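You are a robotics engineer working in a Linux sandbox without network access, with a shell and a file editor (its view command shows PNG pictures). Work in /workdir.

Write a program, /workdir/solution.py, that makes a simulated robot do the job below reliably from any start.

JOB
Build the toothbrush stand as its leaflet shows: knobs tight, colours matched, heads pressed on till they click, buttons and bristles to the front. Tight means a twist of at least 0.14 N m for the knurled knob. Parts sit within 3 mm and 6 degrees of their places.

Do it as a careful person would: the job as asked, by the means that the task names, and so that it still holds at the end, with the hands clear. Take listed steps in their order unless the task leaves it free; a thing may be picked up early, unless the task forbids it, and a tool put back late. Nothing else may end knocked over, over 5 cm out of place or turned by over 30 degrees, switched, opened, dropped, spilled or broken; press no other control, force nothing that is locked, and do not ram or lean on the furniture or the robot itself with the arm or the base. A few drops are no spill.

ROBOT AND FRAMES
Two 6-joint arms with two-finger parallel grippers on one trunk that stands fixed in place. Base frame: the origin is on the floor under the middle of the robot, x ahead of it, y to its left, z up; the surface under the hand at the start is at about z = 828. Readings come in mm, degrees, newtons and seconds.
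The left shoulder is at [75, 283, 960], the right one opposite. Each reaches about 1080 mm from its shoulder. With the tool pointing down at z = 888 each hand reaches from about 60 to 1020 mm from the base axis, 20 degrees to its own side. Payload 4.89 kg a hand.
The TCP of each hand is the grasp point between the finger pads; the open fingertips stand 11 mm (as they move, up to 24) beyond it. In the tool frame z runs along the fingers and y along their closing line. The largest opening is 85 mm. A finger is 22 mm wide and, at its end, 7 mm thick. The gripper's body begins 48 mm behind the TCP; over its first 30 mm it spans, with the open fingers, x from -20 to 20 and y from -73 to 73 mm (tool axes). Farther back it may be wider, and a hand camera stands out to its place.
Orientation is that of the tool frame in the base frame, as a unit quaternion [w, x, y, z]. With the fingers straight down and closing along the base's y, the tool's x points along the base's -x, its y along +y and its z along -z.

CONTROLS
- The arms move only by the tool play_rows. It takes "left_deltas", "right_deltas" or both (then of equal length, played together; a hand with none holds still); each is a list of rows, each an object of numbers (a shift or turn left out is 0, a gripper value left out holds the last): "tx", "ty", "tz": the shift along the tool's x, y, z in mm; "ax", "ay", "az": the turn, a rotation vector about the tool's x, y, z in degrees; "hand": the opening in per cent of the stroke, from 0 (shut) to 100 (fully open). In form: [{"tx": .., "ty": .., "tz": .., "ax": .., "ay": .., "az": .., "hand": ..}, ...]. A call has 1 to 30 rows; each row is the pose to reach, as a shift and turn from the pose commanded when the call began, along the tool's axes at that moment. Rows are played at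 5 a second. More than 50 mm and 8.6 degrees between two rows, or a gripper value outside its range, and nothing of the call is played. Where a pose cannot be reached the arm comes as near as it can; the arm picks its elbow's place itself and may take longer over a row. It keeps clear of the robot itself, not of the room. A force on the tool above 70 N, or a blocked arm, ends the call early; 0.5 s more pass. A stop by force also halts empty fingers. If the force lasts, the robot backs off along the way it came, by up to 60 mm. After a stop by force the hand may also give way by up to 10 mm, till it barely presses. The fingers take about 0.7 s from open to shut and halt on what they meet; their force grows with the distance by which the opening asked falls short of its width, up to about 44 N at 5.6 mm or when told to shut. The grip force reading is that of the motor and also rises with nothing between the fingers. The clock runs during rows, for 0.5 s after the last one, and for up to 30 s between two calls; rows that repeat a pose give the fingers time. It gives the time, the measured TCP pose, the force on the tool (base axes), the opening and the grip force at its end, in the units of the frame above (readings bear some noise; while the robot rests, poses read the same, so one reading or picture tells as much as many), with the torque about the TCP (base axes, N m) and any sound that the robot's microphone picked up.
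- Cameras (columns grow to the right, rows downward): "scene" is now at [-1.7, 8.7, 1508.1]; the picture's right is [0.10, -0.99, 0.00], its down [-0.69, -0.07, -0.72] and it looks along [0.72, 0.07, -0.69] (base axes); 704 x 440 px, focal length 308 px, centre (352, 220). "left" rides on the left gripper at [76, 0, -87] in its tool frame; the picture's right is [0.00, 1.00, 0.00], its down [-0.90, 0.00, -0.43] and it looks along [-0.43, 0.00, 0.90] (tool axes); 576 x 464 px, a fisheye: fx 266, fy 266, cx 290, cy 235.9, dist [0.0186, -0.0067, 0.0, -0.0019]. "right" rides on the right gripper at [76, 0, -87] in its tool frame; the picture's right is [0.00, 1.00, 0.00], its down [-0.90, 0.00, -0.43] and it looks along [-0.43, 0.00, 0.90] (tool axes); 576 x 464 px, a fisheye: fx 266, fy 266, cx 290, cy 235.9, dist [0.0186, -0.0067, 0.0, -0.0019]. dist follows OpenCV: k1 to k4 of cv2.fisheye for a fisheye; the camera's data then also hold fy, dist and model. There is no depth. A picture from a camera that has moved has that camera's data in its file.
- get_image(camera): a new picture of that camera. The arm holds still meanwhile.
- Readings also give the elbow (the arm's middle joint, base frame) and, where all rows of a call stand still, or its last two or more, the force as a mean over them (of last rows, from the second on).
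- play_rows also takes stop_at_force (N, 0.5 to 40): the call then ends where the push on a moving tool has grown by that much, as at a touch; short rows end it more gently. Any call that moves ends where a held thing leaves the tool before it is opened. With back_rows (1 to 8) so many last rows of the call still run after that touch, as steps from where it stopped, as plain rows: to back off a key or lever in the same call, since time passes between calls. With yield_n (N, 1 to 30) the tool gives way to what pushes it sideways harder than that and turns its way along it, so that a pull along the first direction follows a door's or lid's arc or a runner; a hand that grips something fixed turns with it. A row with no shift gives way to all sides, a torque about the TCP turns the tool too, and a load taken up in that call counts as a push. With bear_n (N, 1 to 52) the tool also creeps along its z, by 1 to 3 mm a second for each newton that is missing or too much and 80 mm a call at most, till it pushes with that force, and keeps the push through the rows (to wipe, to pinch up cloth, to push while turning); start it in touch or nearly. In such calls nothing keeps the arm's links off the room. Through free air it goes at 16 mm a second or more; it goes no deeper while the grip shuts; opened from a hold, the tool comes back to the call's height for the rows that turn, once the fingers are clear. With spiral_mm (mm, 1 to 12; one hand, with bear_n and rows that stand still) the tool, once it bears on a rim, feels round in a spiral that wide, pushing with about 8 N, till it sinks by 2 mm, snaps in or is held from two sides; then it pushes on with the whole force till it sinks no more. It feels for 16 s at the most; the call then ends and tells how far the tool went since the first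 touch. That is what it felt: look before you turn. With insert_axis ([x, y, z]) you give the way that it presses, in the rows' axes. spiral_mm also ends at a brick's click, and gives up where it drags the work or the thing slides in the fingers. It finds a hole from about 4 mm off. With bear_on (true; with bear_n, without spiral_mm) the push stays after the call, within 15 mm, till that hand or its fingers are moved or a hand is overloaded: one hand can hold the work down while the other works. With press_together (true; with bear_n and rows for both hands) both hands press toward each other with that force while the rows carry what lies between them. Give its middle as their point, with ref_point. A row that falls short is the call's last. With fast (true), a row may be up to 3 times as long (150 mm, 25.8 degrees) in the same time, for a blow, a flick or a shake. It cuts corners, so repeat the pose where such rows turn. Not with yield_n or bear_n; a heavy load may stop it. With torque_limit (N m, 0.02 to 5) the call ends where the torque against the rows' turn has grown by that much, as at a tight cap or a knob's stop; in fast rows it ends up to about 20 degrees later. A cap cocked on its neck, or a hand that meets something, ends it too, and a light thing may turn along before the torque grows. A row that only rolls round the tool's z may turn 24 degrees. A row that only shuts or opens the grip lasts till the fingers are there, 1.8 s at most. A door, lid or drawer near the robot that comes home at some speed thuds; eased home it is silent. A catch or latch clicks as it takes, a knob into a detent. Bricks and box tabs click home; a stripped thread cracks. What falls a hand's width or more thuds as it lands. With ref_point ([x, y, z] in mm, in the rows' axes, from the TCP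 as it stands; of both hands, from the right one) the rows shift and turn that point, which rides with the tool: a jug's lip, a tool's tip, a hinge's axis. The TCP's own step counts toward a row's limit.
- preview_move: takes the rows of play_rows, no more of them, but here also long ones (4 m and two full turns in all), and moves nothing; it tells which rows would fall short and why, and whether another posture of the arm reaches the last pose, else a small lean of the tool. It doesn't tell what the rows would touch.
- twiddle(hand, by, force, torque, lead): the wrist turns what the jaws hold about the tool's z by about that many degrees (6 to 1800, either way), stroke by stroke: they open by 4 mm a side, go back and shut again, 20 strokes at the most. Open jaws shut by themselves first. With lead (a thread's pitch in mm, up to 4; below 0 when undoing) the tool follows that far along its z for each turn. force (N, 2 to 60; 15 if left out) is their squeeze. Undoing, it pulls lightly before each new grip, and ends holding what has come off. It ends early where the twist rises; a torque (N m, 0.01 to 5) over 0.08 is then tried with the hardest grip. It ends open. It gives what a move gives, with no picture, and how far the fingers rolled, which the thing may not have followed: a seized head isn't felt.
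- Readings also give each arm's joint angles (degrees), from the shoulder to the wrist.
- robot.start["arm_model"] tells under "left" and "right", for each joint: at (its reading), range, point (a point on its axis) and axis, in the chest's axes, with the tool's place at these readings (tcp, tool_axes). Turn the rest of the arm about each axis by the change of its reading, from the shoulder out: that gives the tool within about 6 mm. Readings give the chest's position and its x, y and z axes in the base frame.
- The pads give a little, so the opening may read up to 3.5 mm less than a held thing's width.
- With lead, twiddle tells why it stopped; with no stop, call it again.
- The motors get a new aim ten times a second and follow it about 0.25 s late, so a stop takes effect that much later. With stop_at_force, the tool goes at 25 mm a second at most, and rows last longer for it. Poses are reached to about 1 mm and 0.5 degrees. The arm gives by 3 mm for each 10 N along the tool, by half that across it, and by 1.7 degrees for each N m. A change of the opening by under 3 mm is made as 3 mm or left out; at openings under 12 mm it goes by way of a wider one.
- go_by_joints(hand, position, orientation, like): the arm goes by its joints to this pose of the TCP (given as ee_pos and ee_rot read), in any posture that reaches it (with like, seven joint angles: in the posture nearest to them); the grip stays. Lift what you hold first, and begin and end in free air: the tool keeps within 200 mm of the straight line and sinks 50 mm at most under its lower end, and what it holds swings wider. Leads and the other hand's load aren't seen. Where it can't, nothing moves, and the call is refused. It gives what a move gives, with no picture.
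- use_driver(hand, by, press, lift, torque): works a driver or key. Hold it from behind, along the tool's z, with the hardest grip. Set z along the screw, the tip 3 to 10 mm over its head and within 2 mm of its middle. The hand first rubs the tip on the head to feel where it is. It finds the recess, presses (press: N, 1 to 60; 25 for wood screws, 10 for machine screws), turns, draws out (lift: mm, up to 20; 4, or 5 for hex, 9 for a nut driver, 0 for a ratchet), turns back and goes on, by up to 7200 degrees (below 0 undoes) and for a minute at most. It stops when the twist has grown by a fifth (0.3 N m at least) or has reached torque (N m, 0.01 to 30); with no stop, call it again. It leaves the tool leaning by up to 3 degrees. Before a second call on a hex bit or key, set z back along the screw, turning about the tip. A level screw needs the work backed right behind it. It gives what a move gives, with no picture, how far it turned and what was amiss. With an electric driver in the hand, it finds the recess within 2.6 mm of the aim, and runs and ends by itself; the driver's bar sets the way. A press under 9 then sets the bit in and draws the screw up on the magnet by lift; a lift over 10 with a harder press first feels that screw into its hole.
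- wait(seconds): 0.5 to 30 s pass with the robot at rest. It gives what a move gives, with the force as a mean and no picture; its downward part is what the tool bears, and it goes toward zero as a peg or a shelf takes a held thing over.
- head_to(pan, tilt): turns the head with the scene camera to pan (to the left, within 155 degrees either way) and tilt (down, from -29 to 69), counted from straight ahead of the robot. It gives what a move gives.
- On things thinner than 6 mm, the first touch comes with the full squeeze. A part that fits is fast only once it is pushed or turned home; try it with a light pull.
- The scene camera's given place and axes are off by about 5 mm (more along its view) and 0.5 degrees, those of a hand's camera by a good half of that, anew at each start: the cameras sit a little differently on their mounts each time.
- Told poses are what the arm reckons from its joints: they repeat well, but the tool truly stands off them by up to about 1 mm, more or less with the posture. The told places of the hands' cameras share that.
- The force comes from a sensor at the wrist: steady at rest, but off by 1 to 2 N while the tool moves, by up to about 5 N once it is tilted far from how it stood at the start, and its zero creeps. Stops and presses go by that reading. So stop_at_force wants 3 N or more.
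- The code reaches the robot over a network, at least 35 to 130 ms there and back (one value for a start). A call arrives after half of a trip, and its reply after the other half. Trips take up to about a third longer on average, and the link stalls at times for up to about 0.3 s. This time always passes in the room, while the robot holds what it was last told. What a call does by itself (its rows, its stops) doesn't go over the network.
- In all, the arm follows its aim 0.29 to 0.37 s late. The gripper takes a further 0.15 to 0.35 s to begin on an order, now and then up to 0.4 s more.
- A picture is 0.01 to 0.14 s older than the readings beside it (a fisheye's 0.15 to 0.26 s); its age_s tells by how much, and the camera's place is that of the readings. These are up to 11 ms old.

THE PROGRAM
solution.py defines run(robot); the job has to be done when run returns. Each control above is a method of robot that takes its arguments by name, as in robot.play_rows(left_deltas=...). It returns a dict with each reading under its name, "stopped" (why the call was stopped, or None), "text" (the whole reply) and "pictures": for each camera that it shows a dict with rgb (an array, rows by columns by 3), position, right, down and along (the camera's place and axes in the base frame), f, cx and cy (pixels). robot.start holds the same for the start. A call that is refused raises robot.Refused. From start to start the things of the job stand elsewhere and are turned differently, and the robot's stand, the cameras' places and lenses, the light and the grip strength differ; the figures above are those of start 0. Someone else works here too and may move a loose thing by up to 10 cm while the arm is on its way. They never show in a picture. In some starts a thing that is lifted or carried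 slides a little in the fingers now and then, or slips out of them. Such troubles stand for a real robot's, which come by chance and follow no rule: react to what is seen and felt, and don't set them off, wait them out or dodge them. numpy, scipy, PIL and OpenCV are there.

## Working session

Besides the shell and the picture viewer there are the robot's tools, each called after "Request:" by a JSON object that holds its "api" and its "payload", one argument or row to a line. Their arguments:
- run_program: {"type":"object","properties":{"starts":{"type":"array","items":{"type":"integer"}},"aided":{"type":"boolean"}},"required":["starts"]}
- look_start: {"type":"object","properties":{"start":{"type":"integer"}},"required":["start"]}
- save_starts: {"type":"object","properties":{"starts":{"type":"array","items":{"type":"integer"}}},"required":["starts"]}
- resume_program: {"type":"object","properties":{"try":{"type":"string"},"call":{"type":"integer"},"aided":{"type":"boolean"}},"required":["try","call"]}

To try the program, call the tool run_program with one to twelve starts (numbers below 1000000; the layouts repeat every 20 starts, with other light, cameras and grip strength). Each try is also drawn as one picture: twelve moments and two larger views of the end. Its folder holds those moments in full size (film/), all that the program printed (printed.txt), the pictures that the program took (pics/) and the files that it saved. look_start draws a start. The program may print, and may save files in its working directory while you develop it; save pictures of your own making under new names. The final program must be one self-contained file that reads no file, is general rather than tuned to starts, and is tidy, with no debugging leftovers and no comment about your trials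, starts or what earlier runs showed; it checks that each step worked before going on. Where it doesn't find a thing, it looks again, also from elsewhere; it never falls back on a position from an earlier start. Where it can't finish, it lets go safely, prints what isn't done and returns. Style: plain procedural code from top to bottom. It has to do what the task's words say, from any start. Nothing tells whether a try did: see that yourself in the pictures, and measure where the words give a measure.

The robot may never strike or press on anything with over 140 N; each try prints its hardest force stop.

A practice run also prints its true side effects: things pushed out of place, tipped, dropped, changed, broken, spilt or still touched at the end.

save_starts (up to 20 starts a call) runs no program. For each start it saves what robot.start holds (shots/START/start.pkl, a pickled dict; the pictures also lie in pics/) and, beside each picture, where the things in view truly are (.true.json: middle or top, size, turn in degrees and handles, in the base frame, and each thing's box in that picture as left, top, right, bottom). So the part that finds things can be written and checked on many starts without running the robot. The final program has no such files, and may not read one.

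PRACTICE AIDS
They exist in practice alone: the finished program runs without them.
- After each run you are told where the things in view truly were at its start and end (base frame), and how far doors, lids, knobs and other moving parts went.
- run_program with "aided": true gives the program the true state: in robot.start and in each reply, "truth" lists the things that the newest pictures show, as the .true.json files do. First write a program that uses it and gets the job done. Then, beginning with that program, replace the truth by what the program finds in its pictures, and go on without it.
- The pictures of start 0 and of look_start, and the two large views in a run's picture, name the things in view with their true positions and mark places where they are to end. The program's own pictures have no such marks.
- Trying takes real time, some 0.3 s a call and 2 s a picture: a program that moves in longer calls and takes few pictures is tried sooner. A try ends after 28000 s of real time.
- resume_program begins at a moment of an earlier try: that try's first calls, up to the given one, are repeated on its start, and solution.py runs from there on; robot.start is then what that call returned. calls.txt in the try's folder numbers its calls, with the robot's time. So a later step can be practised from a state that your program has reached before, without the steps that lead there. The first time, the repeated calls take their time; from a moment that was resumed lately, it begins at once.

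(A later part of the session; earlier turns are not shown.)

```bash
cd /workdir && sed -n '/INSTALL .* handle/,$p' runs/011_start4/out.txt | cut -c1-200 | head -150
```

```text
 430.5 INSTALL blue handle -67.5 cpu 13
 430.5  plan ('right', [870.0, -436.0, 940.0, 61.0, -20.0], 53, [854.0, 36.0, 850.0])
 436.2  find blue handle True [871.6, -432.6, 831.5] err [0.6, 0.4, -0.5] yaw -0.7 lean 0.0/0 0.70(53) v41
 443.9  took True [871.0, -434.0, 974.1, 61.1, -20.0] F=[0.1, -0.3, -2.1] op=25.7
 450.2  stand True [845.0, -31.8, 850.0] -97.1 0.61(97)
 450.2  grip True [35.1, 0.4, 101.5] err [1.6, 1.4, 0.1] yaw -0.8 lean 0.7/1 0.45(39) v42
 453.5  poise miss [0.0, -0.0, -0.4] [851.7, 32.7, 1023.8, 52.7, -20.7] F=[-0.5, -0.4, -1.2] op=25.7
 455.0  down 4 N left 57.7 [851.9, 32.8, 1012.1, 52.7, -20.8] F=[-0.6, 0.2, 0.3] op=25.7
 457.2  down 9 N left 58.0 [851.0, 32.9, 1012.4, 52.7, -20.8] F=[0.3, -0.2, 1.4] op=25.7
 458.3  stand True [845.4, -31.6, 850.0] -97.16 0.56(89)
 458.3  grip True [34.9, 0.2, 101.4] err [1.2, 0.7, 0.4] yaw -0.2 lean 0.7/1 0.39(33) v43
 459.4  poise miss [-0.7, -0.0, -0.0] [852.3, 32.9, 1023.2, 53.2, -20.8] F=[-1.0, -0.1, -1.8] op=25.7
 460.9  down 4 N left 57.8 [852.4, 33.1, 1012.0, 53.2, -20.8] F=[-0.6, -0.1, -0.1] op=25.7
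 463.1  down 9 N left 57.8 [852.0, 32.7, 1012.0, 53.3, -20.9] F=[-0.5, 0.2, -0.2] op=25.7
 466.2  poise miss [0.4, 0.0, -0.9] [852.2, 34.1, 1024.1, 52.7, -20.6] F=[-1.2, -0.3, -1.7] op=25.7
 467.7  down 4 N left 58.0 [852.3, 33.5, 1012.2, 52.7, -20.9] F=[0.3, -0.3, 0.1] op=25.7
 470.0  down 9 N left 58.0 [852.1, 33.5, 1012.2, 52.7, -20.7] F=[-0.5, -0.7, -0.1] op=25.7
 474.1  poise miss [1.1, -0.6, 0.2] [850.7, 31.6, 1023.0, 52.7, -20.8] F=[-1.2, -0.8, -2.0] op=25.7
 475.3  down 4 N left 64.3 [850.9, 32.3, 1018.5, 52.7, -20.9] F=[-0.2, -0.6, -1.1] op=25.7
 477.4  poise miss [-0.0, 0.4, -0.0] [850.7, 33.2, 1023.2, 52.7, -20.8] F=[-1.0, -1.0, -1.4] op=25.7
 478.8  down 4 N left 57.8 [850.9, 33.5, 1012.0, 52.7, -20.8] F=[-0.8, -0.2, 0.0] op=25.7
 481.0  down 9 N left 57.8 [851.1, 33.5, 1012.0, 53.2, -20.6] F=[-0.1, -0.1, 1.0] op=25.7
 485.2  poise miss [1.3, -0.6, -0.1] [852.4, 32.8, 1023.3, 52.7, -20.4] F=[-0.3, 0.0, -2.3] op=25.7
 486.6  down 4 N left 57.8 [852.3, 33.2, 1012.0, 52.8, -20.5] F=[0.4, 0.7, 0.1] op=25.7
 488.9  down 9 N left 57.8 [852.2, 33.3, 1012.0, 52.7, -20.5] F=[0.5, 0.3, -0.1] op=25.7
 491.0  poise miss [0.1, -0.2, -0.4] [854.1, 35.3, 1023.6, 52.7, -20.4] F=[-1.2, -0.9, -1.6] op=25.7
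 494.7  down 4 N left 3.0 [853.9, 35.0, 957.2, 52.8, -20.5] F=[-0.5, -0.2, 1.1] op=25.7
 498.1  seated blue handle [0.0, 0.1, 0.0] err [0.3, -0.0, -0.0] yaw -0.3 lean 0.6/0 0.68(52) v44
 498.1 INSTALL pink handle -22.5 cpu 14
 498.1  plan ('right', [868.0, -311.0, 940.0, 61.0, -10.0], 53, [848.0, -9.0, 850.0])
 502.1  find pink handle True [868.3, -309.1, 831.5] err [0.3, -0.1, -0.5] yaw -0.7 lean 0.0/0 0.68(52) v45
 510.2  took True [868.6, -310.1, 973.9, 61.3, -10.1] F=[-0.4, 0.6, -2.2] op=25.7
 515.2  stand True [845.7, -31.8, 850.0] -97.03 0.59(106)
 515.2  grip True [16.9, 0.2, 106.4] err [2.1, 0.7, -0.8] yaw -0.1 lean 1.0/1 0.51(44) v46
 516.4  poise miss [-0.5, -0.3, 0.4] [847.0, -12.1, 1023.3, 52.9, -10.9] F=[-0.5, 0.0, -1.5] op=25.7
 517.8  down 4 N left 57.6 [847.2, -12.3, 1012.3, 52.9, -10.9] F=[-0.5, -0.5, 0.2] op=25.7
 520.0  down 9 N left 57.6 [846.9, -12.3, 1012.3, 52.9, -10.9] F=[-0.4, -0.5, 0.7] op=25.7
 521.1  stand True [845.6, -31.7, 850.0] -97.0 0.58(105)
 521.1  grip True [17.2, 0.2, 106.4] err [1.5, 0.9, -0.1] yaw -0.1 lean 0.5/1 0.48(41) v47
 522.2  poise miss [0.3, -0.1, -0.2] [847.0, -12.0, 1023.9, 52.9, -10.7] F=[-1.2, -0.1, -1.6] op=25.7
 523.7  down 4 N left 57.5 [847.1, -11.8, 1012.2, 52.8, -10.6] F=[-0.7, -0.2, -1.0] op=25.7
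 526.0  down 9 N left 57.5 [846.8, -11.9, 1012.2, 52.8, -10.6] F=[-0.3, -0.3, 0.7] op=25.7
 528.0  poise miss [0.6, 0.2, 0.8] [847.9, -11.0, 1023.0, 53.3, -10.5] F=[-0.6, -0.5, -1.3] op=25.7
 531.8  down 4 N left 2.5 [848.3, -10.5, 957.3, 53.3, -10.5] F=[-0.9, -0.2, 0.3] op=25.7
 535.3  seated pink handle [0.1, -0.1, 0.0] err [0.6, -0.3, -0.0] yaw -0.7 lean 0.1/0 0.71(54) v48
 535.3 INSTALL green handle 22.5 cpu 15
 535.3  plan ('right', [873.0, -497.0, 940.0, 76.0, -10.0], 68, [843.0, -54.0, 850.0])
 540.1  find green handle True [873.0, -494.6, 831.5] err [-0.0, 0.4, -0.5] yaw -0.7 lean 0.0/0 0.59(45) v49
 548.2  took True [872.3, -496.0, 973.8, 76.2, -9.8] F=[-0.8, -0.5, -1.4] op=25.7
 553.8  stand True [845.2, -31.7, 850.0] -97.0 0.51(83)
 553.8  grip True [18.4, -1.6, 106.6] err [2.1, 1.1, -0.4] yaw 0.1 lean 0.7/0 0.31(26) v50
 555.0  poise miss [-0.0, -0.3, -0.3] [840.5, -54.8, 1024.5, 68.2, -10.7] F=[-0.1, -0.3, -1.6] op=25.7
 556.5  down 4 N left 57.2 [840.9, -55.0, 1012.4, 68.1, -10.7] F=[0.1, -0.5, 0.3] op=25.7
 558.7  down 9 N left 57.2 [840.9, -55.1, 1012.4, 68.1, -10.7] F=[-0.2, -0.8, 0.5] op=25.7
 559.8  stand True [845.2, -31.6, 850.0] -97.05 0.44(71)
 559.8  grip True [17.0, -2.0, 107.0] err [2.0, 2.2, -0.6] yaw 0.1 lean 0.8/1 0.37(32) v51
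 562.0  poise miss [0.5, -0.3, 0.1] [839.2, -54.8, 1024.2, 67.6, -10.2] F=[-0.6, -0.7, -1.4] op=25.7
 563.2  down 4 N left 65.1 [839.1, -54.9, 1020.4, 67.6, -10.2] F=[-0.7, 0.2, 0.1] op=25.7
 566.3  poise miss [-0.1, -0.0, -0.3] [840.2, -55.0, 1024.6, 68.2, -10.7] F=[-1.2, 0.0, -1.5] op=25.7
 567.8  down 4 N left 57.0 [840.8, -55.3, 1012.3, 68.0, -10.8] F=[0.1, 0.6, 0.5] op=25.7
 570.0  down 9 N left 57.0 [840.7, -55.3, 1012.3, 68.0, -10.8] F=[-0.1, -0.6, 0.8] op=25.7
 573.1  poise miss [0.2, -0.1, -0.0] [838.8, -57.2, 1024.3, 68.1, -10.7] F=[-0.5, 0.3, -0.7] op=25.7
 574.4  down 4 N left 65.0 [839.1, -57.0, 1020.3, 68.0, -10.7] F=[-1.3, -0.3, -0.1] op=25.7
 576.5  poise miss [0.0, 0.1, -0.4] [838.0, -54.8, 1024.7, 67.7, -10.3] F=[-0.1, -0.1, -1.2] op=25.7
 577.7  down 4 N left 64.8 [838.7, -54.8, 1020.1, 67.7, -10.3] F=[-1.1, -0.4, 0.0] op=25.7
 579.8  poise miss [-0.2, 0.1, 0.4] [840.6, -55.8, 1023.9, 68.1, -10.3] F=[-0.4, -0.7, -1.4] op=25.7
 581.0  down 4 N left 64.0 [840.8, -55.4, 1019.3, 68.1, -10.6] F=[-0.2, 1.0, -0.7] op=25.7
 583.1  poise miss [-0.0, -0.2, -0.0] [841.0, -53.1, 1024.3, 68.2, -10.4] F=[-0.5, -0.6, -0.9] op=25.7
 584.7  down 4 N left 57.1 [840.7, -52.9, 1012.4, 68.1, -10.2] F=[-0.7, -0.5, -0.1] op=25.7
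 586.9  down 9 N left 57.1 [840.4, -53.9, 1012.4, 68.1, -10.3] F=[-0.2, -0.2, 0.3] op=25.7
 590.0  poise miss [-0.4, 0.3, -0.3] [839.1, -58.9, 1024.6, 67.7, -10.7] F=[-0.2, -0.4, -1.6] op=25.7
 591.2  down 4 N left 65.1 [839.1, -58.7, 1020.4, 67.7, -10.7] F=[-0.8, -0.1, 0.8] op=25.7
 593.3  poise miss [-0.5, 0.3, -0.1] [839.3, -53.5, 1024.4, 68.1, -10.2] F=[-0.8, -0.1, -1.3] op=25.7
 594.5  down 4 N left 65.0 [838.4, -53.6, 1020.3, 68.1, -10.2] F=[-0.7, -0.1, 0.4] op=25.7
 596.6  poise miss [0.0, -0.3, 0.1] [840.4, -57.9, 1024.2, 68.2, -10.7] F=[0.2, 0.4, -1.3] op=25.7
 597.8  down 4 N left 64.6 [840.4, -57.6, 1019.9, 68.2, -10.7] F=[-0.4, 0.4, 0.3] op=25.7
 602.0  poise miss [-0.2, 0.4, 0.3] [841.9, -54.7, 1024.0, 67.7, -10.2] F=[0.0, -0.5, -0.8] op=25.7
 603.5  down 4 N left 56.9 [841.4, -54.1, 1012.2, 67.7, -10.3] F=[-0.7, 0.4, 0.5] op=25.7
 605.7  down 9 N left 56.8 [841.3, -54.0, 1012.1, 67.7, -10.4] F=[-0.7, 0.2, 1.1] op=25.7
 608.8  poise miss [-0.3, -0.0, 0.3] [838.0, -57.0, 1024.0, 68.2, -10.7] F=[-0.6, 0.3, -1.8] op=25.7
 610.1  down 4 N left 64.7 [838.1, -56.9, 1020.0, 68.2, -10.7] F=[-0.5, -0.9, -0.3] op=25.7
 611.1 RECOVER [838.1, -56.9, 1025.0, 68.2, -10.7] F=[-0.7, -0.3, -1.6] op=25.7
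 618.8  down 4 N left 11.2 [700.7, -8.8, 935.1, 30.0, -10.8] F=[-0.6, -0.3, 0.0] op=25.7
 622.5  plan ('right', [704.0, -10.0, 936.0, 30.0, -10.0], 68, [842.0, -54.0, 850.0])
 623.7  find green handle True [701.4, -9.5, 827.5] err [1.4, -0.5, -0.5] yaw 0.0 lean 0.0/0 0.68(51) v52
 631.4  took True [700.6, -9.8, 971.1, 29.6, -10.1] F=[-0.2, 0.3, -1.4] op=25.7
 634.5  stand True [845.1, -31.3, 850.0] -97.03 0.49(79)
 634.5  grip True [16.7, -1.1, 106.8] err [1.7, 1.0, -0.8] yaw 0.1 lean 0.2/1 0.33(27) v53
 635.7  poise miss [-0.4, 0.1, 0.2] [840.5, -55.7, 1023.9, 67.7, -10.3] F=[-0.8, 0.2, -1.6] op=25.7
 637.1  down 4 N left 57.2 [841.2, -55.4, 1012.3, 67.7, -10.4] F=[0.0, 0.3, 0.7] op=25.7
 639.4  down 9 N left 57.2 [841.1, -55.4, 1012.3, 67.7, -10.3] F=[0.5, 0.0, 1.0] op=25.7
 640.4  stand True [845.4, -31.6, 850.0] -96.98 0.46(74)
 640.4  grip True [16.2, -1.6, 107.1] err [2.3, 1.5, -0.4] yaw 0.7 lean 0.3/1 0.36(31) v54
 641.6  poise miss [0.0, -0.0, -0.3] [840.6, -55.3, 1024.6, 68.3, -9.6] F=[0.1, 0.4, -1.3] op=25.7
 643.0  down 4 N left 56.7 [841.2, -54.9, 1012.0, 68.4, -9.9] F=[0.6, 0.7, 0.5] op=25.7
 645.3  down 9 N left 56.7 [841.2, -54.8, 1012.0, 68.2, -9.9] F=[-0.5, 0.0, 1.1] op=25.7
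 648.4  poise miss [0.0, -0.6, -0.1] [840.6, -53.6, 1024.4, 68.2, -9.8] F=[-0.6, -0.5, -1.1] op=25.7
 649.9  down 4 N left 56.7 [840.9, -53.6, 1012.0, 68.4, -10.0] F=[0.1, -0.4, 0.3] op=25.7
 652.1  down 9 N left 56.7 [840.9, -53.7, 1012.0, 68.4, -10.0] F=[1.4, -0.6, -0.7] op=25.7
 656.3  poise miss [-2.0, 0.4, 0.3] [841.3, -57.2, 1024.0, 67.9, -10.0] F=[-1.0, 0.2, -1.8] op=25.7
 657.5  down 4 N left 65.0 [841.1, -57.1, 1020.3, 67.8, -10.0] F=[-1.1, 0.1, 0.2] op=25.7
 661.7  poise miss [0.4, -1.1, 0.3] [839.1, -53.9, 1024.0, 68.4, -9.7] F=[-0.6, -0.7, -1.2] op=25.7
 662.9  down 4 N left 64.6 [839.1, -53.7, 1019.9, 68.3, -9.6] F=[-0.4, 0.3, -0.2] op=25.7
 667.0  poise miss [-0.5, 0.2, 0.3] [842.1, -56.1, 1024.0, 68.2, -9.7] F=[-0.5, -0.3, -2.2] op=25.7
 668.2  down 4 N left 64.7 [842.3, -56.5, 1020.0, 68.2, -9.7] F=[-0.7, -0.3, -1.3] op=25.7
 671.4  poise miss [0.3, -0.1, -0.9] [841.2, -52.9, 1025.2, 67.8, -9.7] F=[-0.2, -0.5, -1.9] op=25.7
 672.9  down 4 N left 56.7 [840.7, -52.8, 1012.0, 67.8, -9.9] F=[-0.4, -0.1, 0.1] op=25.7
 675.1  down 9 N left 56.7 [840.5, -53.0, 1012.0, 67.8, -9.8] F=[-0.5, -0.7, 0.5] op=25.7
 678.3  poise miss [0.0, -0.3, -0.1] [839.6, -57.4, 1024.4, 68.3, -9.6] F=[-0.5, 0.1, -2.5] op=25.7
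 679.5  down 4 N left 64.7 [840.0, -57.5, 1020.0, 68.3, -9.6] F=[-0.8, 0.1, -0.6] op=25.7
 683.6  poise miss [-1.0, 0.2, 0.6] [839.8, -54.5, 1023.7, 68.3, -10.3] F=[-0.3, 0.0, -1.4] op=25.7
 685.1  down 4 N left 56.7 [840.3, -54.5, 1011.9, 68.4, -10.4] F=[0.4, -0.2, 0.2] op=25.7
 687.4  down 9 N left 56.8 [840.1, -54.6, 1012.0, 68.3, -10.5] F=[1.5, -0.2, 0.2] op=25.7
 689.5  poise miss [-0.6, -0.2, -0.2] [841.6, -57.1, 1024.5, 67.8, -9.8] F=[-1.3, -0.6, -1.3] op=25.7
 690.7  down 4 N left 64.7 [841.4, -56.8, 1020.0, 67.9, -9.9] F=[-0.3, 0.3, 0.3] op=25.7
 694.9  poise miss [-0.7, -0.7, 0.3] [842.8, -53.8, 1024.0, 68.2, -9.8] F=[0.0, 0.0, -1.8] op=25.7
 698.6  down 4 N left 1.8 [843.0, -53.2, 957.1, 68.2, -9.9] F=[-1.0, 0.1, 0.5] op=25.7
 702.1  seated green handle [-0.0, 0.0, 0.0] err [0.8, 0.1, -0.0] yaw 1.1 lean 0.2/0 0.53(40) v55
 702.1 INSTALL orange handle 67.5 cpu 17
 702.1  plan ('right', [870.0, -372.0, 940.0, 61.0, 0.0], 53, [837.0, -99.0, 850.0])
 705.6  find orange handle True [869.7, -371.5, 831.5] err [0.7, -0.5, -0.5] yaw -0.7 lean 0.0/0 0.54(41) v56
 713.7  took True [869.8, -371.4, 974.6, 61.1, 0.4] F=[-0.4, 0.2, -2.1] op=25.7
 718.5  stand True [845.4, -32.0, 850.0] -97.03 0.48(52)
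 718.5  grip True [-0.1, -0.2, 108.3] err [0.5, -0.4, -0.1] yaw 0.2 lean 0.6/1 0.56(48) v57
 720.7  poise miss [0.2, -0.1, -0.6] [835.7, -100.1, 1024.9, 53.0, -0.9] F=[-0.6, 0.1, -0.5] op=25.7
 724.4  down 4 N left 2.6 [835.6, -99.9, 957.9, 53.0, -0.9] F=[-0.6, -0.8, 0.8] op=25.7
 727.9  seated orange handle [0.0, 0.0, 0.0] err [0.9, -0.6, -0.0] yaw -0.8 lean 0.4/0 0.62(47) v58
 727.9 INSTALL blue head -67.5 cpu 18
 727.9  plan ('right', [774.0, -375.0, 888.0, 1.0, -20.0], -7, [854.0, 35.0, 993.0])
 731.7  find blue head True [772.9, -375.0, 831.5] err [0.9, -1.0, -0.5] yaw -0.7 lean 0.0/0 0.95(54) v59
 738.3  took True [772.4, -374.9, 922.1, 1.3, -20.0] F=[-0.6, -1.4, -1.2] op=12.9
 743.9  stand True [844.8, -31.9, 850.0] -97.31 0.41(78)
 743.9  grip True [20.2, 0.1, 52.1] err [-0.2, -1.0, -0.1] yaw -0.1 lean 0.3/1 0.84(48) v60
 743.9  seated blue handle [0.1, -0.1, 0.0] err [0.6, -1.0, -0.0] yaw -0.4 lean 0.8/0 0.80(61) v60
 745.1  poise miss [-0.1, -0.2, 1.1] [856.5, 35.0, 1057.8, -7.2, -20.3] F=[-1.4, -0.6, -0.4] op=12.9
 746.2  down 4 N left 9.8 [856.3, 34.9, 1055.7, -7.2, -20.3] F=[-0.8, -1.3, 1.2] op=12.9
 747.3  stand True [845.5, -31.9, 850.0] -97.03 0.35(66)
 747.3  grip True [20.3, 0.2, 51.8] err [-0.7, -1.0, -0.2] yaw -0.2 lean 0.4/1 0.86(49) v61
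 747.3  seated blue handle [0.1, -0.1, 0.0] err [0.8, -0.9, -0.0] yaw -0.1 lean 0.7/0 0.72(55) v61
 748.5  poise miss [0.6, -0.2, 0.0] [856.5, 34.9, 1058.6, -7.1, -19.9] F=[0.0, -0.3, -0.4] op=12.9
 749.7  down 4 N left 9.9 [856.5, 35.0, 1055.5, -7.1, -19.7] F=[-0.2, -0.2, 1.1] op=12.9
 751.8  poise miss [-0.4, 0.4, 0.2] [858.3, 33.8, 1058.5, -7.1, -20.3] F=[-1.2, -1.6, 0.6] op=12.9
 753.0  down 4 N left 9.8 [858.1, 33.8, 1055.5, -7.1, -20.3] F=[-0.4, -1.1, 1.2] op=12.9
 756.1  poise miss [0.3, -0.1, 0.3] [855.1, 35.0, 1058.4, -7.2, -20.3] F=[-0.3, -1.0, -0.1] op=12.9
 757.7  down 4 N left 3.1 [854.6, 35.1, 1048.8, -7.2, -20.5] F=[-1.3, -0.8, -1.0] op=12.9
 760.6     > play_rows ['heard: snap']
 761.8  pressed [854.8, 35.2, 1035.6, -7.1, -20.8] F=[-1.0, -0.7, 4.5] op=12.9
 765.5  seated blue head [-1.9, 0.4, -13.0] err [-0.1, -0.5, -0.0] yaw -0.1 lean 0.0/1 0.91(52) v62
 765.5 INSTALL pink head -22.5 cpu 19
 765.5  plan ('right', [777.0, -499.0, 888.0, 1.0, -20.0], -7, [848.0, -10.0, 993.0])
```

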